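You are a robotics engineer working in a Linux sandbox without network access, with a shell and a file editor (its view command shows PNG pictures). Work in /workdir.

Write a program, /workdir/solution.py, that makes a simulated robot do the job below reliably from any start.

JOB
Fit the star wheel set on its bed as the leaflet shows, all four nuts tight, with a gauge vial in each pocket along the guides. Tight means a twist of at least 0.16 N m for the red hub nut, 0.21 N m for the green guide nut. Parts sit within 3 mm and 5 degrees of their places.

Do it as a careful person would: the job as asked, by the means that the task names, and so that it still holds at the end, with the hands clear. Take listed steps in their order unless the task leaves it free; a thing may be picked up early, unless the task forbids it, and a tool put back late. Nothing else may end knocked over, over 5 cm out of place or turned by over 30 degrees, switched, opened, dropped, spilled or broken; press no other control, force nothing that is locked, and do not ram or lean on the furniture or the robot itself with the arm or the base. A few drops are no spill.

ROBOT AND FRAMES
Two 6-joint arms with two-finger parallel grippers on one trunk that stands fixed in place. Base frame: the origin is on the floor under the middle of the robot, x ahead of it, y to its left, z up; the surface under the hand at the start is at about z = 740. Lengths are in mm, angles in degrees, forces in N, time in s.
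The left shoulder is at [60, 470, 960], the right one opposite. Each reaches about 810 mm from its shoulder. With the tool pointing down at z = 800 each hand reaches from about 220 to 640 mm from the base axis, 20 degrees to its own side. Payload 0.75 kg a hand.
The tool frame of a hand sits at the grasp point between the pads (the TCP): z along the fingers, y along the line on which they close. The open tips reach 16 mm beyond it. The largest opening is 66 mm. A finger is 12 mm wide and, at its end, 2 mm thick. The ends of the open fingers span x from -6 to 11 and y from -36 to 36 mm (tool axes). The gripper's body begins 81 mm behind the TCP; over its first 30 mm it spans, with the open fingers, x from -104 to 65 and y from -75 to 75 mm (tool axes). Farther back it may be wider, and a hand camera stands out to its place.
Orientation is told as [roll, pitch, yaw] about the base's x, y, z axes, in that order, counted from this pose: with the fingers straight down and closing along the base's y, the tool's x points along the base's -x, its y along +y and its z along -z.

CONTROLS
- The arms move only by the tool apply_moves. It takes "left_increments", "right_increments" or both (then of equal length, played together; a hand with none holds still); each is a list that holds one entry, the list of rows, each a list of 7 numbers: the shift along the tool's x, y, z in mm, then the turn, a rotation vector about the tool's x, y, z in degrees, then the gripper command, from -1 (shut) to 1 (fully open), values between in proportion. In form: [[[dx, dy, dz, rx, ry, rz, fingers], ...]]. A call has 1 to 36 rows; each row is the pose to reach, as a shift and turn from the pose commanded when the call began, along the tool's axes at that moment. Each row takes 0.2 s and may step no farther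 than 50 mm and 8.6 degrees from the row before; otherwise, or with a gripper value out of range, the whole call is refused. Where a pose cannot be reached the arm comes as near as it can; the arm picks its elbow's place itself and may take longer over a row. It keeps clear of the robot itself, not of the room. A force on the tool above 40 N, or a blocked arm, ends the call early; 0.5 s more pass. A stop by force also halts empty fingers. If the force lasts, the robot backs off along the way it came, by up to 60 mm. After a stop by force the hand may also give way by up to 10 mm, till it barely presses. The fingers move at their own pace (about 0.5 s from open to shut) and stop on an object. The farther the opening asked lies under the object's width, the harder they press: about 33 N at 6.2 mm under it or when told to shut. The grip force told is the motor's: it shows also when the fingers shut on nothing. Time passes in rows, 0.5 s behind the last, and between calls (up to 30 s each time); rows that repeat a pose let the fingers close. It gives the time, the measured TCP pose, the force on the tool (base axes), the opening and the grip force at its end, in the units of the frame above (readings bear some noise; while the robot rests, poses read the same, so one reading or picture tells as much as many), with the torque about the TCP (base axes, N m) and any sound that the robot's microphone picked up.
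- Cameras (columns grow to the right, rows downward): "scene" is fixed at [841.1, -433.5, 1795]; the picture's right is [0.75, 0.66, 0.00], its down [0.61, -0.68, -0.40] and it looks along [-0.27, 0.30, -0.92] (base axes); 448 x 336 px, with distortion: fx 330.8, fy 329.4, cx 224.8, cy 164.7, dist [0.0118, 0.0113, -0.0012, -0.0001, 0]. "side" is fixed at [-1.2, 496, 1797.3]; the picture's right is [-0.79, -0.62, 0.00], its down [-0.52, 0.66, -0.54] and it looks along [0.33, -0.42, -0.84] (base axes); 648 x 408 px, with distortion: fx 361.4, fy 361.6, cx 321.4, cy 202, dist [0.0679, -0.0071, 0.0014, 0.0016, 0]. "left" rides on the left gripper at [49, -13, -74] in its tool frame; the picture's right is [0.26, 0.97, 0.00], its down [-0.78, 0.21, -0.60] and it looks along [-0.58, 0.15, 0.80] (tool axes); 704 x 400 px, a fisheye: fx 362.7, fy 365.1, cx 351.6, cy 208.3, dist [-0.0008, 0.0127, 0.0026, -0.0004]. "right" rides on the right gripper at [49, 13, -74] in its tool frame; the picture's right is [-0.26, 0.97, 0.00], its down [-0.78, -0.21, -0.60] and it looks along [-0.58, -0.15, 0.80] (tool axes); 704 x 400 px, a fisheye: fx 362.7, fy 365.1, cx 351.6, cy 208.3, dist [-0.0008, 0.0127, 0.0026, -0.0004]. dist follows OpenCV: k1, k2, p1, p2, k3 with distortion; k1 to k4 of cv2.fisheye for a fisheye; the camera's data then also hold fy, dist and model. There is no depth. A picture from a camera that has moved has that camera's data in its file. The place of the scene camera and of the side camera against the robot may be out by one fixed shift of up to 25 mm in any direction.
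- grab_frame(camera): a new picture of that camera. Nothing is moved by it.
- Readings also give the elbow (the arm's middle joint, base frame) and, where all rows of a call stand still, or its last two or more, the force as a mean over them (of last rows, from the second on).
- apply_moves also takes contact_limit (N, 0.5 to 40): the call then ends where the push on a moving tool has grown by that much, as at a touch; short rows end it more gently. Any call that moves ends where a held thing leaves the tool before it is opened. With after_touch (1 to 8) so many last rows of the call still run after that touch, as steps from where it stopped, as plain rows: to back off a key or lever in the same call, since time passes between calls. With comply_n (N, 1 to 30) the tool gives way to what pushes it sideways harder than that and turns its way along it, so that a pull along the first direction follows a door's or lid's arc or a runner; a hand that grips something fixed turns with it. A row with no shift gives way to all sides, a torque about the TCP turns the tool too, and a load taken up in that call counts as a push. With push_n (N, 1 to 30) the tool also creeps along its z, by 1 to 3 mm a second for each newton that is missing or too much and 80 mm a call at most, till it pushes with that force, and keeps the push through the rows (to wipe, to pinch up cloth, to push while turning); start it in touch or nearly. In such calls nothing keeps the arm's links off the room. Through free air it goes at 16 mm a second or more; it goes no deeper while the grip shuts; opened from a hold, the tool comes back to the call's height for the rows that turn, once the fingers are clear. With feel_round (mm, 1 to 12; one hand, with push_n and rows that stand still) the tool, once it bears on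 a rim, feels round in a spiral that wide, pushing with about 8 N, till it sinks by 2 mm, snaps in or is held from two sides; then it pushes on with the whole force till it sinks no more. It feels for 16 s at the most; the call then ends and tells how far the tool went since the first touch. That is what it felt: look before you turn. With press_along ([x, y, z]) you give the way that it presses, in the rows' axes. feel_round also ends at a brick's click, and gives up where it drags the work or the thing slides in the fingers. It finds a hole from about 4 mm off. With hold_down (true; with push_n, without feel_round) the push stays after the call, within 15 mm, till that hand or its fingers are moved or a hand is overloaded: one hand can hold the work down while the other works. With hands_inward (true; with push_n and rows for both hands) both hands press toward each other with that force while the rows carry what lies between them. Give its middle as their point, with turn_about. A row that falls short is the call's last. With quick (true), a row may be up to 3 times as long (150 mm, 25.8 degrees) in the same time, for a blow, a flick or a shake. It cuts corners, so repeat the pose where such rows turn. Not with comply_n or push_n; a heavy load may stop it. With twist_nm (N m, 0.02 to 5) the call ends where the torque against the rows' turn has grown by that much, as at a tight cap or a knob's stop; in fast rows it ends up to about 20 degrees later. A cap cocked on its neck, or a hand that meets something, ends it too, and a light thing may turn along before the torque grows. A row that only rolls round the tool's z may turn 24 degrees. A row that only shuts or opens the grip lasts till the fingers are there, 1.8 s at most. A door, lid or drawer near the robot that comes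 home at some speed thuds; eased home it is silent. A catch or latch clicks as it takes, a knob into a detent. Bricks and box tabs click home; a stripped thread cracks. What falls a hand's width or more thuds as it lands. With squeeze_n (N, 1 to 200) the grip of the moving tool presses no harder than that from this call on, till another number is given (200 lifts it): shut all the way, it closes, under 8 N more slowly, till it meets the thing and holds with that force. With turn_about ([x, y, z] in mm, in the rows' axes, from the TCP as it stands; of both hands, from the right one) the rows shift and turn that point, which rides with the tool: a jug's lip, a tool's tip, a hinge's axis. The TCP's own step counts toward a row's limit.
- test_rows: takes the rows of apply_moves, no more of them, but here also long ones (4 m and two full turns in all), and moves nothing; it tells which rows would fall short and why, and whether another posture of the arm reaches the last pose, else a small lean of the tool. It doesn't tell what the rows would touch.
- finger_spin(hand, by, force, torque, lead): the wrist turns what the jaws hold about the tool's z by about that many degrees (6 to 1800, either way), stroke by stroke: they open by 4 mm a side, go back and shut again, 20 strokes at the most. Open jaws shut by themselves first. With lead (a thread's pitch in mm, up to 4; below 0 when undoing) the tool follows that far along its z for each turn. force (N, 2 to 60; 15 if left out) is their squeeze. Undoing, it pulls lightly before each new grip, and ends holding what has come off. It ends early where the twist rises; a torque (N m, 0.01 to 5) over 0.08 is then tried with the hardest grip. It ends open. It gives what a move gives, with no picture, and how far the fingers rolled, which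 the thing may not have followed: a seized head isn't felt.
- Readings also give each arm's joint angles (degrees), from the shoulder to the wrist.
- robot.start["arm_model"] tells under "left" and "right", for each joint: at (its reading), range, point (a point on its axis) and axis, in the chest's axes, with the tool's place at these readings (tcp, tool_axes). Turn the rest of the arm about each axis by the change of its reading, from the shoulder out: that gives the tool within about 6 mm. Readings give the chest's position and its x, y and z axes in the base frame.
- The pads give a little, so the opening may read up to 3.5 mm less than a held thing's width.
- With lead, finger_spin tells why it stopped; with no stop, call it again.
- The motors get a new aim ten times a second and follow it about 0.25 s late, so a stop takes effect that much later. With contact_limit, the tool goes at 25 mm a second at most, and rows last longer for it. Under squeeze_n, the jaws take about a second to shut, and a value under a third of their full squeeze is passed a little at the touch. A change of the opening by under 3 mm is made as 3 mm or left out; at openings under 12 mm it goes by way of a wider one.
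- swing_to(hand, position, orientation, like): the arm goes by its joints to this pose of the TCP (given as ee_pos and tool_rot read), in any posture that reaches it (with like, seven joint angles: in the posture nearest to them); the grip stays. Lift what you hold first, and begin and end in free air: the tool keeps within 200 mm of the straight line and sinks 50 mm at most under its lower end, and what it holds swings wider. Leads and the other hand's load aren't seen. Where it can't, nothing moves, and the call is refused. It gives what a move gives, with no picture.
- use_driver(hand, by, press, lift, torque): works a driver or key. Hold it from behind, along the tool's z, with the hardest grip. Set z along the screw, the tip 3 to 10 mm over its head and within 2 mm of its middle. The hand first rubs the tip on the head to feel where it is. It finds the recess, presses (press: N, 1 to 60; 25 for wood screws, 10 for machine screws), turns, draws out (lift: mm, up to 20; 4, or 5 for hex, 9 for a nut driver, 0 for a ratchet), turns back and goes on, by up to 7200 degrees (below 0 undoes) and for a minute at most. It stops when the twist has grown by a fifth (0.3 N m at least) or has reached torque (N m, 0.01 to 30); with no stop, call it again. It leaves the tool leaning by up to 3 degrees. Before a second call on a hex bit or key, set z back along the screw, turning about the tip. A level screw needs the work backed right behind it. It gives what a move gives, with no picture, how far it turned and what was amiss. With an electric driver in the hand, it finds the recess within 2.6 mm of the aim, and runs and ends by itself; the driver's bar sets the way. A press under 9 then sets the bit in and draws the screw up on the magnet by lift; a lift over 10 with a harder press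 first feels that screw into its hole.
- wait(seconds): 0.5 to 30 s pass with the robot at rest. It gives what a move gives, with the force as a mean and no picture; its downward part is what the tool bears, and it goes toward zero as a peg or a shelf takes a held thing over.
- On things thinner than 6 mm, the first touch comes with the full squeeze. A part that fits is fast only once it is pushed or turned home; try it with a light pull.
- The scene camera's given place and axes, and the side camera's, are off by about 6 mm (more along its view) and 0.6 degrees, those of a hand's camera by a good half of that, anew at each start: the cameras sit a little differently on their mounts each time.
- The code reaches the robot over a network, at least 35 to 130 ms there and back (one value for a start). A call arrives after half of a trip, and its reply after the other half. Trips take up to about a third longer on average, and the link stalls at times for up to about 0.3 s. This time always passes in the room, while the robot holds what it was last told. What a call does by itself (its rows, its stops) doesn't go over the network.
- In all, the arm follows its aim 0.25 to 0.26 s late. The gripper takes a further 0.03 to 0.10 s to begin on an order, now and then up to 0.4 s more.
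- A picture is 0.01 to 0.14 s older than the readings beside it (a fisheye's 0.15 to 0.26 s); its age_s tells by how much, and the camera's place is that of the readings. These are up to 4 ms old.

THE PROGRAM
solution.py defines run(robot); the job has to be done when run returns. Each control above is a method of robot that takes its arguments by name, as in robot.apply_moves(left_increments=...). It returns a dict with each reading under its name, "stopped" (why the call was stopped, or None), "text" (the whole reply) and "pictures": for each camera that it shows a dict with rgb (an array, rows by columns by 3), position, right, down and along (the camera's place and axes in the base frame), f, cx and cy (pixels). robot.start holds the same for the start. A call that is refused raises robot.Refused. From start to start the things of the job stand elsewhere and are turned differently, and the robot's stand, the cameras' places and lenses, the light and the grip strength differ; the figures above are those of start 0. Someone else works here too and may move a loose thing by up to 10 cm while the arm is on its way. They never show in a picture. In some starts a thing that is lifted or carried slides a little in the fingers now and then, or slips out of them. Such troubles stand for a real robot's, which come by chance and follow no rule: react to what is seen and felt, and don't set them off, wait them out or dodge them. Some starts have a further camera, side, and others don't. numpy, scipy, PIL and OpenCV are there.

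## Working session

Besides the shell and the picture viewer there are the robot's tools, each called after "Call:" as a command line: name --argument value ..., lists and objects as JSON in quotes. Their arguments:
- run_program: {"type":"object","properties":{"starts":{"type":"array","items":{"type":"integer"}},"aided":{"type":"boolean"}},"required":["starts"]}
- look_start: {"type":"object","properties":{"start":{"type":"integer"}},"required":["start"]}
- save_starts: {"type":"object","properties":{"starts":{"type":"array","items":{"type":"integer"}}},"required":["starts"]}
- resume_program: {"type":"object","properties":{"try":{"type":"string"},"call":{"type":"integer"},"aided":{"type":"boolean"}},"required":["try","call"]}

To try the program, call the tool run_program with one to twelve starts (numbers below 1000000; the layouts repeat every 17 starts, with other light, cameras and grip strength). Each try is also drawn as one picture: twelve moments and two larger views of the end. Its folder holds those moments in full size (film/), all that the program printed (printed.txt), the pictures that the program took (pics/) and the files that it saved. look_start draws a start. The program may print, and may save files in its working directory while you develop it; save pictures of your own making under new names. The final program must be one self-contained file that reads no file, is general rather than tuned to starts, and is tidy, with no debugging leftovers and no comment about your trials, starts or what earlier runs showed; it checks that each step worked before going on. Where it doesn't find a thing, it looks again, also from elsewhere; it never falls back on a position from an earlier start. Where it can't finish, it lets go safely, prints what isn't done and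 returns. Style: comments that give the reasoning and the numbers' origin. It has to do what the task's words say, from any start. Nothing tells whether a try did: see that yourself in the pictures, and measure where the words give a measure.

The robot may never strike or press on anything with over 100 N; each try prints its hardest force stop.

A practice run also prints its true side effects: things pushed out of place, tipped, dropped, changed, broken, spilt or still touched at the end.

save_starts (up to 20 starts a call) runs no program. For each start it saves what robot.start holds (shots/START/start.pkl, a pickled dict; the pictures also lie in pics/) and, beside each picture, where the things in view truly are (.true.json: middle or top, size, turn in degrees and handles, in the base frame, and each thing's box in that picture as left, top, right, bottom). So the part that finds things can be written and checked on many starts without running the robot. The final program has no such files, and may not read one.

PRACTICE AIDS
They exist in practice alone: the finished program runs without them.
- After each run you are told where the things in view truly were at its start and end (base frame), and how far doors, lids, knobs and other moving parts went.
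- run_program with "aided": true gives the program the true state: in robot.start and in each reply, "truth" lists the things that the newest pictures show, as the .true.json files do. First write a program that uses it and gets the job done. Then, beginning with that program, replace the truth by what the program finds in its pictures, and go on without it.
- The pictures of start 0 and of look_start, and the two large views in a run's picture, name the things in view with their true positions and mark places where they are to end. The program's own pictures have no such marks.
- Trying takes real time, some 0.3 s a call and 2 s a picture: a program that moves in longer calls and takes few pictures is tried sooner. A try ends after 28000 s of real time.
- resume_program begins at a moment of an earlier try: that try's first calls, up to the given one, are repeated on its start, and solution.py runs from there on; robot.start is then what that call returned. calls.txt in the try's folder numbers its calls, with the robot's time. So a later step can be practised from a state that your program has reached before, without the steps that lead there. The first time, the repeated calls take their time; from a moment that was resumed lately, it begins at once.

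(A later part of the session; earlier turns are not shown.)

```bash
cd /workdir; ls; wc -l src/*; cat src/94_tightening.py
```

```text
dev
old
pics
runs
shots
solution.py
src
start0
tools
view
    16 src/00_head.py
   101 src/10_geometry.py
   109 src/20_shapes.py
   193 src/30_vision.py
    85 src/40_parts.py
    67 src/45_kinematics.py
    88 src/50_belief.py
   248 src/60_arm.py
   150 src/70_world.py
    81 src/75_room.py
   206 src/80_plans.py
    18 src/85_seats.py
   175 src/90_handling.py
   222 src/91_survey.py
   131 src/92_threading.py
   214 src/94_tightening.py
   166 src/98_job.py
  2270 total


class Tightening:
    """Runs a nut down by drawing a finger back along its side, then grips it and swivels the hand.

    No wrist gets over the bed to spin a nut; at the middle post the fingertips just reach its axis.
    A stance is how far beyond that axis the fingertips go, and the hand's lean there.
    """

    GAP = 5.0  # between the nut and each finger as they pass it
    HEIGHT = 19.5  # of the fingertips on the nut, whose lobes stand from 10 to 23 mm
    RUN = 7.5  # a nut goes down by six turns of 1.25 mm
    WAIST = 2700.0  # N mm for each degree that the waist is held back, by the force readings
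    TIPS = np.array([FINGER[-1, 1], 0, FINGER[-1, 0]])  # between the leaning fingers' foremost corners

    def __init__(self, handling, nut, seat):
        self.handling, self.world, self.nut = handling, handling.world, nut
        self.radius, self.bottom = nut.kind.radius, seat.place[2, 3] - self.RUN
        self.back = -self.radius - 3.5
        self.arm = self.world.nearest_arm(nut.pose()[:3, 3])
        self.azimuth = self.arm.azimuth_to(nut.pose()[:3, 3])
        self.stance = None

    def height(self):
        """How far the nut has yet to go down."""
        return self.nut.local[2, 3] - self.bottom

    def tool(self, out, up=0.0, aside=0.0, stance=None):
        """The pose with the fingertips so far beyond the nut's axis.

        Drawn back, the hand stands steeper, which lifts its camera over the next post.
        """
        far, lean = stance or self.stance
        spot = self.nut.pose()[:3, 3] + about(2, self.azimuth) @ (out, aside, self.HEIGHT + up)
        return tool_for(self.TIPS, spot, self.azimuth, np.interp(out, (self.back, far), (lean - 7, lean)))

    def offset(self, tool=None):
        """Of the fingertips from where they belong on the nut's axis: ahead, to the left and up."""
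        tool = self.arm.tool.pose() if tool is None else tool
        return about(2, -azimuth_of(tool)) @ (moved(tool, self.TIPS) - self.nut.pose()[:3, 3] - self.HEIGHT * Z)

    def take_stance(self, opening, price, steepest, asides):
        """Chooses the stance by price(reach, readings) and by the room, and goes behind the nut."""
        arm, down = self.arm, -max(self.height(), 0)
        clutter, cloud = self.world.clutter(self.nut), hand_cloud(arm, opening)
        stances = [(far, lean) for far in range(-11, 13) for lean in range(steepest, 68)]
        costs = [price(stance[0], arm.reading_for(np.array([self.tool(out, down, 0, stance) for out in (stance[0], self.back)])))
                 for stance in stances]
        self.stance, least = None, np.inf
        for cost, stance in sorted(zip(costs, stances)):
            if cost < least:
                spots = [(stance[0], 0), (stance[0], 6)] + [(self.back, aside) for aside in asides]
                cost += clutter.crowding(cloud, [self.tool(out, down, aside, stance) for out, aside in spots])
                if cost < least:
                    self.stance, least = stance, cost
        if not self.stance:
            raise Trouble(f"no hand gets at the {self.nut.kind.name}")
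        if length(self.offset()) > 80:
            self.handling.clear_for(arm)
            self.handling.travel(arm, self.lookout())
        arm.set_grip(opening)

    def lookout(self):
        """From lower down, the lobes don't show how the nut is turned."""
        return self.tool(self.back - 22, 42)

    def look(self, tool):
        """Looks at the nut from this pose, and gives its yaw."""
        for _ in range(3):
            self.arm.glide(tool, step=8)
            view = self.arm.look()
            for thing in self.world.stack():
                if thing is not self.nut:
                    self.world.observe(self.arm, view, thing)
            if self.world.observe_turned(self.arm, view, self.nut, 0.45):
                return yaw_of(self.nut.local)
            self.nut.doubt((0.2, 0.2, 1, 0.2, 0.2, 0))
            tool = shifted(tool, 6 * Z)
        self.nut.seat = None
        raise Trouble(f"the {self.nut.kind.name} is not seen on its stud")

    def rub(self, force, dip):
        """Three strokes of the right finger; each turns the nut by one of its six faces.

        The waist is soft: aimed beyond the nut, it presses the finger on with a steady force.
        """
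        out = self.arm.path(self.tool(self.stance[0], dip), step=7)
        pull = np.array(self.arm.path(self.tool(self.back, -dip), step=5, start=out[-1]))
        lever = length((self.nut.pose() - self.arm.shoulder)[:2, 3])
        bias = np.eye(6)[0] * (force * lever / self.WAIST + math.degrees(self.GAP / lever))
        press = spaced([out[-1], out[-1] + bias, out[-1] + bias], 0.3 if dip else 1.5)
        release = spaced([pull[-1] + bias, pull[-1] + bias, pull[-1]], 1.5)
        self.arm.follow([*out, *press, *(pull + bias), *release] * 3)

    def run_down(self):
        def price(far, reads):
            # The shoulder may stick 1.5 degrees short of its end.
            return 0.3 * strain(reads + 1.5 * np.eye(6)[1]).sum() - 0.8 * far if reads[:, 4].min() > 8 else np.inf

        self.take_stance(2 * (self.radius + self.GAP), price, 36, (0, 18, 35))
        self.look(self.lookout())
        self.look(self.tool(self.back))
        heights, force = [np.inf, np.inf, self.height()], 3.0
        while len(heights) < 45:
            # Until its thread has caught, a nut is easily flicked off: it is stroked softly and downward.
            self.rub(force, dip=1.5 * (force < 8))
            self.nut.doubt((0, 0, 0.7, 0, 0, 0))
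            self.look(self.tool(self.back))
            heights.append(self.height())
            # Six strokes should have been good for 1.25 mm.
            if force < 8:
                force = min(force + 1.7, 8)
            elif heights[-3] - heights[-1] < 0.45:
                if heights[-1] < 1.3:
                    return
                force = min(force + 1.5, 12.5)
        raise Trouble(f"the {self.nut.kind.name} does not run down")

    def swivel(self, start, by):
        """Readings that swivel the hand about the nut's axis, as far as there is room.

        The shoulder stays, since it moves in jerks; the forearm rolls, up to 66 degrees.
        """
        arm, path = self.arm, [start]
        clutter, (points, margins) = self.world.clutter(self.nut), hand_cloud(arm, arm.opening)
        tool = arm.tool_at(start)
        centre = np.r_[self.nut.pose()[:2, 3], moved(tool, self.TIPS)[2]]
        pivot = moved(inverse(tool), centre) * (1, 0, 1)
        room = min(1.2, (clutter.distance(moved(tool, points)) / margins).min() - 0.1)
        for angle in np.linspace(0, by, 1 + round(2 * abs(by)))[1:]:
            goal = tool_for(pivot, moved(tool, pivot), azimuth_of(tool) + angle, 180 - tilt_of(arm.tool_at(path[-1])))
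            read = arm.solve(goal, path[-1], pivot, sideways=0.1, upward=0.2, lean=30, swivel=0.5, shoulder=0.002)
            if abs(read[3]) > max(66, abs(start[3])) or (clutter.distance(moved(arm.tool_at(read), points)) / margins).min() < room:
                break
            path.append(np.r_[read[0], start[1], read[2:]])
        return spaced([start, *path[3:-1:3], path[-1]], (3, 2, 3, 9, 7, 9))

    def turn_of(self, read):
        return wrap(azimuth_of(self.arm.tool_at(read)) - self.azimuth)

    def stand_for_twist(self, depth):
        """Takes a stance no deeper than this; gives its readings and the ends of the swivel from there."""
        def price(far, reads):
            # The wrist's bend gives the swivel its range.
            return (0.1 * strain(reads).sum() - 0.3 * min(reads[0, 4], 36) - 0.15 * far - 1.2 * min(far, 1)
                    if reads[:, 4].min() > 8 and far <= depth else np.inf)

        self.take_stance(2 * self.radius + 5, price, 28, (0,))
        straight = self.arm.reading_for(self.tool(self.stance[0]))
        return straight, *(self.turn_of(self.swivel(straight, by)[-1]) for by in (-30, 28))

    def embrace(self, goal):
        """Puts the open fingers on both sides of the nut; if the shoulder sticks, by the other joints."""
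        arm = self.arm
        arm.glide(self.tool(self.back), step=8)
        arm.glide(goal, step=5)
        for _ in range(4):
            ahead, _, up = self.offset() - self.offset(goal)
            if abs(up) < 1.5 and (abs(ahead) < 0.9 or self.stance[0] > 2):
                break
            arm.follow([arm.solve(goal, arm.read, self.TIPS, sideways=0.2, upward=0.2, lean=3, swivel=0.5, shoulder=0.002)], fine=True)

    def twist(self, start, flat):
        """Grips the nut from these readings and swivels the hand; gives what that is worth as a proof."""
        arm, opening, proof = self.arm, self.arm.grip, 0
        self.embrace(arm.tool_at(start))
        ahead, _, up = self.offset()
        if ahead > -9 and abs(up) < 3:
            # The full squeeze on a green nut, and as much twist on the red one.
            arm.set_grip(0, squeeze_n=450 / self.radius)
            first = self.turn_of(arm.read)
            if arm.opening > self.nut.kind.width - 7:
                with reported():  # with the joints' friction, a fingertip's push may read as 40 N
                    arm.follow(self.swivel(arm.read, -26))
            last, narrowed = self.turn_of(arm.read), self.nut.kind.width - arm.opening
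            # The hand has to turn by some degrees before the pads' give is taken up.
            if first - last > 5.5:
                by_pads = narrowed < 1.2 and flat - first < 24 and flat - last > 6.5
                by_tip = 1.2 <= narrowed < 10 and 28 < flat - last < 56
                proof = by_pads / 2 + by_tip / 4
            self.nut.local = self.nut.local @ upright(0, 0, 0, (last - first) / 2)
            arm.set_grip(opening)
        arm.glide(self.tool(self.back), step=6)
        return proof

    def tighten(self):
        """Turns the nut on until it withstands two twists by the pads, or four by a fingertip.

        The pads lie flat on it when they point 30 degrees off a lobe.  Swivelled a little past
        that they give over 0.4 N m, since the nut cannot lag without parting them; short of it
        they slip.  Where the hand cannot swivel so far, it grips shallowly instead, with the left
        fingertip behind a lobe.  That pushes with some 25 N at 12 mm from the axis.
        """
        self.stand_for_twist(9)
        mark, proof = self.look(self.lookout()), 0
        for _ in range(40):
            straight, least, most = self.stand_for_twist(9)
            lowest = max(least + 8, most - 45)
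            flat = lowest + (yaw_of(self.nut.pose()) - 30 - self.azimuth - lowest) % 60
            if flat > most + 21:
                straight, least, most = self.stand_for_twist(np.clip(-1 - self.radius * heading(flat - 30)[1], -7, -2))
            proof += self.twist(self.swivel(straight, min(max(flat - 3, least + 16), most))[-1], flat)
            yaw = self.look(self.lookout())
            # A sighting may be off by 2 degrees, and even a tight nut creeps a little.
            if abs(wrap(yaw - mark, 60)) > 2 + 2 * proof:
                mark, proof = yaw, 0
            if proof >= 1:
                return
        raise Trouble(f"the {self.nut.kind.name} does not get tight")

    def run(self):
        self.run_down()
        self.tighten()
        self.handling.rise(self.arm)
```

```bash
cd /workdir; cat src/00_head.py src/60_arm.py
```

```text
"""Fits the star wheel set on its bed."""
import math
from collections import namedtuple
from contextlib import contextmanager
from functools import cached_property
from itertools import islice, product

import cv2
import numpy as np
from scipy.linalg import eigh
from scipy.ndimage import maximum_filter1d
from scipy.optimize import lsq_linear
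from scipy.spatial import KDTree
from scipy.spatial.transform import Rotation




# ---------------------------------------------------------------------------------------------
# Moving an arm.  Goals are joint readings, so that each joint's friction can be allowed for.
# ---------------------------------------------------------------------------------------------

OPEN = 66.0


class Trouble(Exception):
    """A step has not come off."""


@contextmanager
def reported():
    """A trouble ends the block and is printed."""
    try:
        yield
    except Trouble as trouble:
        print(trouble)


def lags(read):
    """Command less reading at which each joint comes to rest after turning down, and after turning up.

    Measured on the arms: a part for bare friction, and one for each 100 mm of the weight's lever.
    """
    points, axes, tool = links(read)
    levers = (np.cross((points[3] + tool[:3, 3]) / 2 - points, -Z) * axes).sum(1) / 100
    return (np.array([[-0.16, -0.23, -0.5, -0.15, -0.25, -0.2], [0.16, 0.43, 0.17, 0.15, 0.3, 0.2]])
            - levers * np.array([[0, 0.48, 0.11, 1.1, 0.4, 0], [0, 0.13, 0, 1.1, 0.3, 0]]))


def spaced(corners, most):
    """The readings from the first corner on through the others, in steps of at most these angles."""
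    path = []
    for first, last in zip(corners, corners[1:]):
        path += list(np.linspace(first, last, 2 + int(np.abs((last - first) / most).max()))[1:])
    return path


class Arm:
    SHORT = np.array([0.06, 0.25, 0.28, 0.1, 0.17, 0.15])  # this far short of its lag, no joint stirs
    SLACK = np.array([0.01, 0.06, 0.04, 0.1, 0.05, 0.1])  # smaller turns aren't tried
    # What the offsets don't explain; it changes over about 20 degrees of joint travel.
    WANDER = np.array([0.6, 0.6, 0.6, 0.2, 0.2, 0.2])

    def __init__(self, robot, belief, side):
        self.robot, self.side = robot, side
        self.sign = 1 if side == "left" else -1
        self.signs = np.array([-1, 1, 1, -1, 1, -1]) if side == "left" else np.ones(6)
        self.shoulder = pose((60, 470 * self.sign, 960))
        self.base = Frame(belief, None, self.shoulder, (4, 4, 2, 0.4, 0.4, 0.2))
        self.joints = Joints(belief, self.base, (1.1, 0.5, 0.6, 3.2, 2, 3.5))
        self.tool = Frame(belief, self.joints, pose(), self.WANDER)
        self.take(robot.start)
        mount = inverse(self.shoulder @ links(self.read)[2]) @ View(robot.start["pictures"][side]).told
        self.camera = Frame(belief, self.tool, mount, (3.5, 3.5, 5, 0.35, 0.35, 0.35))
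        self.command, self.grip = self.read, OPEN
        self.in_step = False  # whether self.command is what the robot counts rows from
        self.held = None

    @property
    def read(self):
        return self.joints.read

    def take(self, reply):
        """Notes a reply's readings."""
        reading = {key[len(self.side) + 1:]: value for key, value in reply.items() if key.startswith(self.side + "_")}
        self.opening, self.force, self.torque = reading["width"], np.array(reading["wrist_force"]), np.array(reading["torque"])
        # The angles are told to a tenth of a degree, a millimetre at the hand; the pose is finer.
        angles = np.delete(reading["joint angles"], 2) * self.signs
        tool = links(angles)[2]
        told = inverse(self.shoulder) @ pose(reading["ee_pos"], Rotation.from_euler("xyz", reading["tool_rot"], degrees=True).as_matrix() @ TOOL_DOWN)
        angles = angles + np.linalg.lstsq(np.vstack([rates(angles, tool[:3, 3]), np.eye(6)]), np.r_[gap(told, tool), np.zeros(6)], rcond=None)[0]
        kept = math.exp(-np.abs(angles - self.read).max() / 20)
        self.tool.local = nudge(kept * gap(self.tool.local, pose()))
        self.tool.doubt(self.WANDER * math.sqrt(1 - kept ** 2), kept)
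        self.joints.read = angles

    def tool_at(self, read):
        return self.joints.pose(read) @ self.tool.local

    def azimuth_to(self, point):
        return bearing(point - self.shoulder[:3, 3])

    def reading_for(self, tools, roll=0.0):
        """The joint readings at which the tool truly has these poses; not numbers where it can't."""
        angles = angles_for(inverse(self.base.pose()) @ tools @ inverse(self.tool.local), roll)
        widest = np.abs(tools[..., 1, :3] @ HAND_CORNERS.T + tools[..., 1, 3:]).max(-1, keepdims=True)
        return np.where(widest < WALLS - 15, angles - self.joints.offsets, np.nan)

    def solve(self, goal, seed, point=(0, 0, 0), sideways=0.2, upward=1.0, lean=1.0, swivel=1.0, shoulder=20.0):
        """The readings near seed that bring the tool nearest to a pose.

        The numbers tell which misses count alike: a point of the tool lying sideways or upward of
        its goal, the tool's lean, its other turns, and the shoulder's turn from the seed.
        """
        weights = np.kron(np.eye(2), about(2, -azimuth_of(goal))) / np.array([[sideways, sideways, upward, swivel, lean, swivel]]).T
        stay = 1 / np.array([20, shoulder, 20, 20, 20, 20])
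        base = self.base.pose()
        goal, read = goal @ pose(point), seed.copy()
        for _ in range(12):
            now = self.tool_at(read) @ pose(point)
            slopes = np.kron(np.eye(2), base[:3, :3]) @ rates(read + self.joints.offsets, moved(inverse(base), now[:3, 3]))
            limits = np.clip(NEAREST - read, -10, -1e-6), np.clip(FARTHEST - read, 0, 10)
            step = lsq_linear(np.vstack([weights @ slopes, np.diag(stay)]),
                              np.r_[weights @ gap(goal, now), (seed - read) * stay], limits, method="bvls").x
            read = read + step
            if np.abs(step).max() < 0.01:
                break
        return read

    def path(self, *goals, step=12.0, start=None):
        """Readings along straight lines through these poses, or as near to them as the arm gets."""
        path = [self.read if start is None else start]
        for first, last in zip((self.tool_at(path[0]), *goals), goals):
            way = gap(last, first)
            count = 1 + int(max(length(way[:3]) / step, length(way[3:]) / 5))
            for k in range(count):
                path.append(self.solve(between(first, last, (k + 1) / count), path[-1]))
        # Stretched out, a short step takes long turns, and the joints would not keep pace.
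        return spaced(path, (3, 2, 4, 10, 6, 10))

    def commands(self, path, fine=False):
        """The commands that take the joints along a path of readings."""
        at, command, commands = self.read, self.command, []
        for goal in path:
            down, up = lags(goal)
            moving, rising = np.abs(goal - at) > self.SLACK, goal > at
            verge = np.where(rising, up - self.SHORT, down + self.SHORT)
            lag = np.where(rising, up, down)
            if fine:  # not to overshoot; but a joint that has stuck at some lag needs that again
                stuck = np.clip(self.command - self.read, down - 0.5, up + 0.5)
                lag = np.where(rising, np.maximum(verge, stuck), np.minimum(verge, stuck))
            # A shoulder or elbow that turns back would start late, and the hand would dip.
            late = moving & (np.sign(goal - at) * (at + verge - command) > 0.4)
            if late[1:3].any() and np.abs(goal - at)[1:3].max() > 0.5:
                commands.append(np.where(late, at + verge, command))
            command = np.where(moving, goal + lag, command)
            at = np.where(moving, goal, at)
            commands.append(command)
        return list(np.clip(commands, LOWEST + 0.05, HIGHEST - 0.05))

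    def _call(self, control, **arguments):
        self.in_step = False
        try:
            reply = control(**arguments)
        except self.robot.Refused as refusal:
            raise Trouble(f"the {self.side} arm cannot go there: {refusal}") from refusal
        self.take(reply)
        self.in_step = not reply["stopped"] and "out of reach" not in reply["text"]
        if reply["stopped"]:
            raise Trouble(f"the {self.side} arm was stopped: {reply['stopped']}")

    def _swing(self, command):
        tool = self.shoulder @ links(command)[2]
        rot = Rotation.from_matrix(tool[:3, :3] @ TOOL_DOWN).as_euler("xyz", degrees=True)
        self.command = command
        self._call(self.robot.swing_to, hand=self.side, position=tool[:3, 3].tolist(), orientation=rot.tolist(),
                   like=np.insert(command * self.signs, 2, 0).tolist())

    def swing(self, goal):
        """Goes to these readings by the joints."""
        self._swing(self.commands([goal])[-1])

    def carry(self, goal):
        """Goes to these readings by the joints, in short rows: a swing may not flip a laden wrist."""
        for _ in range(4):
            corners = [self.read, goal]
            if goal[4] * self.read[4] < 0:
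                # Through the straight wrist, the robot keeps to the path only if the bend alone changes.
                middle = (self.read + goal) / 2
                corners[1:1] = [np.r_[middle[:4], side * 12 * np.sign(goal[4]), middle[5]] for side in (-1, 1)]
            self.follow(spaced(corners, (2.5, 3, 4, 12, 8.2, 12)))
            if np.abs(self.read - goal).max() < 25 and length(gap(links(goal)[2], links(self.read)[2])[:3]) < 15:
                return
            self.in_step = False
        raise Trouble(f"the {self.side} arm keeps taking another posture")

    def at_ease(self):
        """The command at which no joint is near to stirring."""
        return np.clip(self.read + lags(self.read).mean(0), LOWEST + 0.05, HIGHEST - 0.05)

    def resume(self):
        """After a stop the robot counts rows from a pose of its own; this gives it a known one."""
        if not self.in_step:
            self._swing(self.at_ease())

    def play(self, commands, **limits):
        """Runs through joint commands, one row each unless that would be too long a step."""
        queue = list(commands)
        while queue:
            back, rows, row = inverse(links(self.command)[2]), [], np.zeros(6)
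            while queue and len(rows) < 36:
                command = queue[0]
                # A row may step 50 mm and 8.6 degrees.
                for count in range(1, 100):
                    partway = self.command + (command - self.command) / count
                    step = gap(back @ links(partway)[2], pose()) - row
                    if length(step[:3]) < 40 and length(step[3:]) < 8.4 and np.abs(partway - self.command).max() < 18:
                        break
                if count == 1:
                    queue.pop(0)
                self.command, row = partway, row + step
                rows.append([*row.tolist(), float(np.clip(2 * self.grip / OPEN - 1, -1, 1))])
            self._call(self.robot.apply_moves, **{self.side + "_increments": [rows]}, **limits)
            if queue:
                self.resume()

    def follow(self, path, fine=False):
        self.resume()
        self.play(self.commands(path, fine))

    def glide(self, *goals, step=12.0, fine=False):
        """Goes along straight lines through these poses."""
        path = self.path(*goals, step=step)
        self.follow(path, fine)
        # A push is aimed up to 18 mm beyond what it meets.
        if length((self.tool_at(path[-1]) - self.tool.pose())[:3, 3]) > 30:
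            raise Trouble(f"the {self.side} arm has fallen short")

    def trim(self, goal, point, within=0.4, tries=5):
        """Brings a point of the tool over its goal, sparing the shoulder, which moves in jerks."""
        for _ in range(tries):
            miss = moved(goal, point) - moved(self.tool.pose(), point)
            if length(miss[:2]) < within and abs(miss[2]) < 1.5:
                return
            self.follow([self.solve(goal, self.read, point, sideways=0.1, lean=0.7, swivel=0.3, shoulder=0.15)], fine=True)

    def set_grip(self, opening, **limits):
        self.resume()
        self.grip = opening
        self.play([self.command] * 2, **limits)

    def holds(self):
        """Whether the shut fingers still have their part between them."""
        return self.opening > self.held.kind.width / 2

    def rest(self, seconds=0.5):
        self.take(self.robot.wait(seconds=seconds))

    def look(self):
        """A picture, taken once the arm has settled, since it is older than the readings."""
        self.rest()
        view = View(self.robot.grab_frame(camera=self.side)["pictures"][self.side])
        view.blind = finger_mask(view, inverse(self.camera.local), self.opening)
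        return view
```

```bash
cd /workdir; cat src/92_threading.py src/98_job.py src/85_seats.py
```

```text
def seated(bed, seat, yaw=0.0):
    """The parent, pose and doubt of a part that lies on a seat, turned by about this yaw."""
    # The holes have half a millimetre of play, the pockets two; posts and square shaft fix the turn.
    play = 1.2 if seat.kind.name == "vial" else 0.4
    yaw, doubt = (yaw - wrap(yaw, seat.kind.period), 0.7) if seat.kind.name in ("guide", "wheel") else (yaw, 2.0)
    return bed, bed.pose() @ seat.place @ upright(0, 0, 0, yaw), (play, play, 0.4, 0.3, 0.3, doubt)


class Threading:
    """Lowers a held part on to its seat, and lets go of it.

    The holes have a millimetre of play and the arm is no better than that, so the part is
    pressed down lightly and rubbed about until it sinks.
    """

    # From, to (in mm outward from the shoulder) and half the width of each search.
    SEARCHES = ((-1.8, 3, 1.8), (-3.5, 4, 2.2), (-5, 5, 3), (-5, 5, 3))

    def __init__(self, handling, route, seat):
        self.handling, self.seat, self.part = handling, seat, route.part
        self.arm, _, self.way = route.goal.best(route.hold)
        self.release = self.way[2, 3]
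        self.holes = POSTS if seat.kind.name == "guide" else [0 * Z]
        self.taken = self.hold = self.part.local  # how the part sat in the fingers at first, and as steered by
        self.witnesses = []

    def place(self):
        return self.handling.world.bed.pose() @ self.seat.place

    def goal(self, height, out=0.0, aside=0.0, twist=0.0):
        """The tool's pose for the part at this height over its seat, and this much beside it."""
        place = self.place() @ upright(0, 0, height - self.release, twist) @ self.way
        return shifted(place @ inverse(self.hold), about(2, self.arm.azimuth_to(place[:3, 3])) @ (out, aside, 0))

    def height(self, hold=None):
        """Of the part's highest hole over its seat."""
        part = self.part.pose() if hold is None else self.arm.tool.pose() @ hold
        return moved(inverse(self.place()) @ part, self.holes)[:, 2].max()

    def look(self, give):
        """A push bends the arm and shifts the part in the fingers by about give mm."""
        self.arm.tool.doubt(give * np.array([1, 0.5, 0.5, 0.1, 0.2, 0.1]))
        seen = self.handling.see_held(self.arm, give, self.handling.world.stack(), self.witnesses)
        if seen is False or tilt_of(inverse(self.taken) @ self.part.local) > 20:
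            raise Trouble(f"{self.seat.name} has shifted in the fingers")
        # A guide that bears on a post's top tips; steering it level would only tip it further.
        if len(self.holes) == 1 or not -5.5 < self.height() - self.seat.entry < 2:
            self.hold = self.part.local

    def weave(self, height, out, width):
        """Rubs the part to both sides and 0.8 mm outward, the arm aiming at this height.

        The wrist gives way outward under the push, and the shoulder moves smoothly only while
        it keeps its direction: so the search runs that way.  A guide's holes want a twist too.
        """
        path = [self.arm.read]
        for k in range(1, 7):
            at = out + 0.8 * k / 6
            twist = 0.6 * width * heading(170 * at)[1] if len(self.holes) > 1 else 0
            path.append(self.arm.solve(self.goal(height, at, width * heading(60 * k)[1], twist), path[-1]))
            path[-1][1] = max(path[-1][1], path[-2][1])
        self.arm.follow(path[1:], fine=True)

    def has_sunk(self, out):
        """Lying on a stud's top, a part reads up to 3 mm too low, or more if it tips in the fingers."""
        entry = self.seat.entry
        if self.height(self.hold) > entry - 3.5:
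            return False
        self.look(0.7)
        if entry - 5.5 < self.height() < entry - 2:
            self.arm.glide(self.goal(entry - 9, min(out, 0)), step=2, fine=True)
            self.look(0.7)
        return self.height() <= entry - 5.5

    def enter(self):
        arm, entry = self.arm, self.seat.entry
        for first, last, width in self.SEARCHES:
            arm.glide(self.goal(entry + 10, first))
            self.look(0.3)
            # 5 mm too low, the arm presses with about 6 N.
            arm.glide(self.goal(entry + 2, first), self.goal(entry - 5, first), step=2, fine=True)
            for out in np.arange(first, last, 0.8):
                if self.has_sunk(out):
                    return
                self.weave(entry - 5, out, width)
            if self.has_sunk(last):
                return
            arm.glide(shifted(arm.tool.pose(), 14 * Z), step=4)
            self.look(0.7)
        raise Trouble(f"{self.seat.name} does not go on")

    def lower(self):
        """Now the stud guides the part.  Friction would wedge it if it bore outward on the stud."""
        for _ in range(7):
            start = self.height()
            if start < self.release + 3:
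                return
            aim = max(self.release - 1.5, start - 18)
            self.arm.glide(self.goal(aim, -0.7), step=3, fine=True)
            self.look(0.4)
            if self.height() > aim + 4.5:
                for out in (-2.4, -1.6, -0.8, 0):
                    self.weave(self.height() - 5, out, 1.5)
                self.look(0.7)

    def centre(self):
        """Only a vial has so much play that it could end 3 mm from its place."""
        for _ in range(4):
            if length((self.part.pose() - self.place())[:2, 3]) < 1.2:
                return
            self.arm.trim(self.goal(max(self.release, 2.5)), self.hold[:3, 3])
            self.look(0.4)

    def run(self):
        handling, arm, part = self.handling, self.arm, self.part
        handling.go_over(arm, self.goal(self.release), self.place() @ self.way)
        self.look(1.0)
        # Leaning far, a hand's camera sees a small part edge on, and can't tell how far out it is.
        if part.kind.name in ("spacer", "green nut") and tilt_of(self.goal(0)) < 135:
            tools = [between(self.goal(self.release), arm.tool.pose(), share) for share in np.linspace(0, 1, 5)]
            self.witnesses = [other for other in handling.world.arms if other is not arm and not other.held
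                              and handling.watch(other, moved(self.place(), self.seat.entry * Z), arm, tools)]
        self.enter()
        self.lower()
        if self.height() > self.seat.entry - 2:
            raise Trouble(f"{self.seat.name} has come off again")
        if part.kind.name == "vial":
            self.centre()
        handling.let_go(arm, *seated(handling.world.bed, self.seat, yaw_of(inverse(self.place()) @ part.pose())))


# ---------------------------------------------------------------------------------------------
# The job.
# ---------------------------------------------------------------------------------------------

class Job:
    TRIES = 9  # for each seat

    def __init__(self, robot):
        self.world = World(robot)
        self.handling = Handling(self.world)
        self.survey = Survey(self.handling)
        self.left = seats()

    def get_bearings(self):
        world = self.world
        for arm in world.arms:
            world.find_fingers(arm, View(world.robot.start["pictures"][arm.side]))
        for _ in range(3):
            with reported():
                self.survey.find_bed()
                self.survey.search()
                world.mark_area()
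                return True
        return False

    def plan(self, seat, whim):
        """The best route of any part for a seat.  One that sticks above the seat has to come off first."""
        parts = [part for part in self.world.things if part.kind is seat.kind and not part.seat]
        routes = [Route(self.world, part, seat, whim) for part in [part for part in parts if part.parent] or parts]
        routes = [route for route in routes if route.target]
        if not routes:
            raise Trouble(f"no hand gets a {seat.kind.name} there" if parts else f"no {seat.kind.name} is found")
        return min(routes, key=lambda route: route.cost)

    def fetch(self, seat, whim):
        """Gets a part into a hand that can take it straight to a seat, and gives that route."""
        world = self.world
        for _ in range(6):
            route = self.plan(seat, whim)
            if route.origin:
                if route.part in world.loose():
                    self.survey.check_on(route.origin.best(route.hold)[0], route.part)
                    route = self.plan(seat, whim)
                self.handling.take(route)
                route = self.plan(seat, whim)
            if route.target is route.goal and not route.part.is_upset():
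                return route
            self.handling.relay(route)
        raise Trouble(f"no hand gets a {seat.kind.name} there")

    def inspect(self, part, seat, heights):
        """Looks for a part at these heights over a seat, from up to three sides; gives its height or None."""
        world, place = self.world, self.world.bed.pose() @ seat.place
        arm = min(world.arms, key=lambda arm: length((arm.tool.pose() - place)[:3, 3]))
        yaws = (0, 20, -20) if part.kind.period == 60 else (0,)
        part.stir((0, 0, 1.5, 0, 0, 8 * (len(yaws) > 1)))
        for swivel in (0, 25, -25):
            self.handling.face(arm, place[:3, 3], 130, swivel=swivel)
            view = arm.look()
            for thing in world.stack():
                if thing is not part:
                    world.observe(arm, view, thing)
            if world.observe(arm, view, part, 0.5, [upright(0, 0, height, yaw) for height in heights for yaw in yaws]):
                return part.local[2, 3] - seat.place[2, 3]
        return None

    def check_seat(self, part, seat):
        """Sees whether a part that was left over a seat is on it, sticks above it, or has fallen off."""
        def set_on_seat():
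            self.world.enter(part, *seated(self.world.bed, seat, yaw_of(part.local)))

        height = self.inspect(part, seat, (0, 4))
        if height is None or height > 2:
            set_on_seat()
            height = self.inspect(part, seat, np.arange(-8 * ("nut" in part.kind.name), seat.entry, 4))
        if height is None:
            self.world.lose(part)
            raise Trouble(f"{seat.name} is not seen on its seat")
        if height > (4.5 if "nut" in part.kind.name else 2.5):
            raise Trouble(f"{seat.name} sticks {height:.0f} mm above its seat")
        if height > -2.5:  # only a nut that is partly run down lies lower
            set_on_seat()
        part.seat = seat

    def free_hands(self, seat):
        """After a trouble: lifts the hands clear, and puts back what one of them holds."""
        world = self.world
        for arm in world.arms:
            arm.rest()
            part, place = arm.held, world.bed.pose() @ seat.place
            if part and arm.holds():
                with reported():
                    self.handling.rise(arm)
            if part and (not arm.holds() or part.pose()[2, 3] < CLEAR - 25):
                # It has slipped out or is wedged.  Over its seat it may well slide down by itself.
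                if length((part.pose() - place)[:2, 3]) < 10:
                    self.handling.let_go(arm, *seated(world.bed, seat))
                else:
                    self.handling.let_go(arm, None, part.pose(), RESTING)
                    world.lose(part)
            elif part and part.source is not None:
                self.handling.set_down(arm, lambda: part.source)
            elif not part:
                if arm.grip == 0:
                    arm.set_grip(min(arm.opening + GAPE, OPEN))
                self.handling.rise(arm)

    def fill(self, seat, whim):
        world = self.world
        for part in list(world.things):
            if part.parent is world.bed and not part.seat:
                with reported():
                    self.check_seat(part, seat)
        part = next((part for part in world.things if part.seat is seat), None)
        if not part:
            self.survey.search(again=all(part.seat or part.kind is not seat.kind for part in world.things))
            route = self.fetch(seat, whim)
            part = route.part
            Threading(self.handling, route, seat).run()
            self.check_seat(part, seat)
        if "nut" in part.kind.name:
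            Tightening(self.handling, part, seat).run()

    def complete(self, seat):
        for tries in range(self.TRIES):
            with reported():
                if tries:
                    self.free_hands(seat)
                self.fill(seat, whim=max(0, tries - 1))
                return True
        return False

    def review(self):
        """Looks the whole set over from both sides; gives the seats whose parts are not seen on them."""
        world = self.world
        # The other parts are shut in by now, and largely hidden.
        unseen = {part for part in world.stack() if part.kind.name in ("vial", "red nut", "green nut")}
        for swivel in (0, 30, -30):
            for arm in world.arms:
                if unseen:
                    self.handling.face(arm, moved(world.bed.pose(), 30 * X + 30 * Z), 150, 30, swivel)
                    view = arm.look()
                    unseen -= {thing for thing in world.stack() if world.observe(arm, view, thing, 0.4)}
        return [part.seat for part in world.things if part in unseen]

    def run(self):
        if self.get_bearings():
            while self.left and self.complete(self.left[0]):
                self.left.pop(0)
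        if not self.left:
            with reported():
                for seat in self.review():
                    print(f"{seat.name} was fitted, but is not seen at the last look")
        else:
            print("not done:", ", ".join(seat.name for seat in self.left))
            with reported():
                self.free_hands(self.left[0])
        for arm in self.world.arms:
            with reported():
                self.handling.park(arm)


def run(robot):
    Job(robot).run()


def seats():
    """The seats in the leaflet's order; within one of its steps the farthest comes first."""
    def seat(name, kind, at, z, top, loose=0, tilts=(0,)):
        return Seat(name, KINDS[kind], pose((*at[:2], z)), top - z, loose, tilts)

    hub, posts = 0 * Z, list(zip(("middle", "left", "right"), POSTS))
    return [
        seat("the collar", "collar", hub, 0, SHAFT_TOP, 10),
        seat("the lower guide", "guide", hub, 12, POST_TOP, 10),
        seat("the lower wheel", "wheel", hub, 12, SHAFT_TOP, 10),
        *(seat(f"the {name} spacer", "spacer", at, 22, POST_TOP, 33, (0, 4, 8, 12, 16)) for name, at in posts),
        seat("the upper guide", "guide", hub, 34, POST_TOP, 10),
        seat("the upper wheel", "wheel", hub, 34, SHAFT_TOP, 5),
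        *(seat(f"the {name} green nut", "green nut", at, 51.5, POST_TOP, 3, (0, 4, 8)) for name, at in posts),
        seat("the red nut", "red nut", hub, 64, SHAFT_TOP),
        *(seat(f"the vial at {angle} degrees", "vial", 58 * heading(angle), 0, 44, 17) for angle in (22.5, -22.5, 67.5, -67.5))]
```

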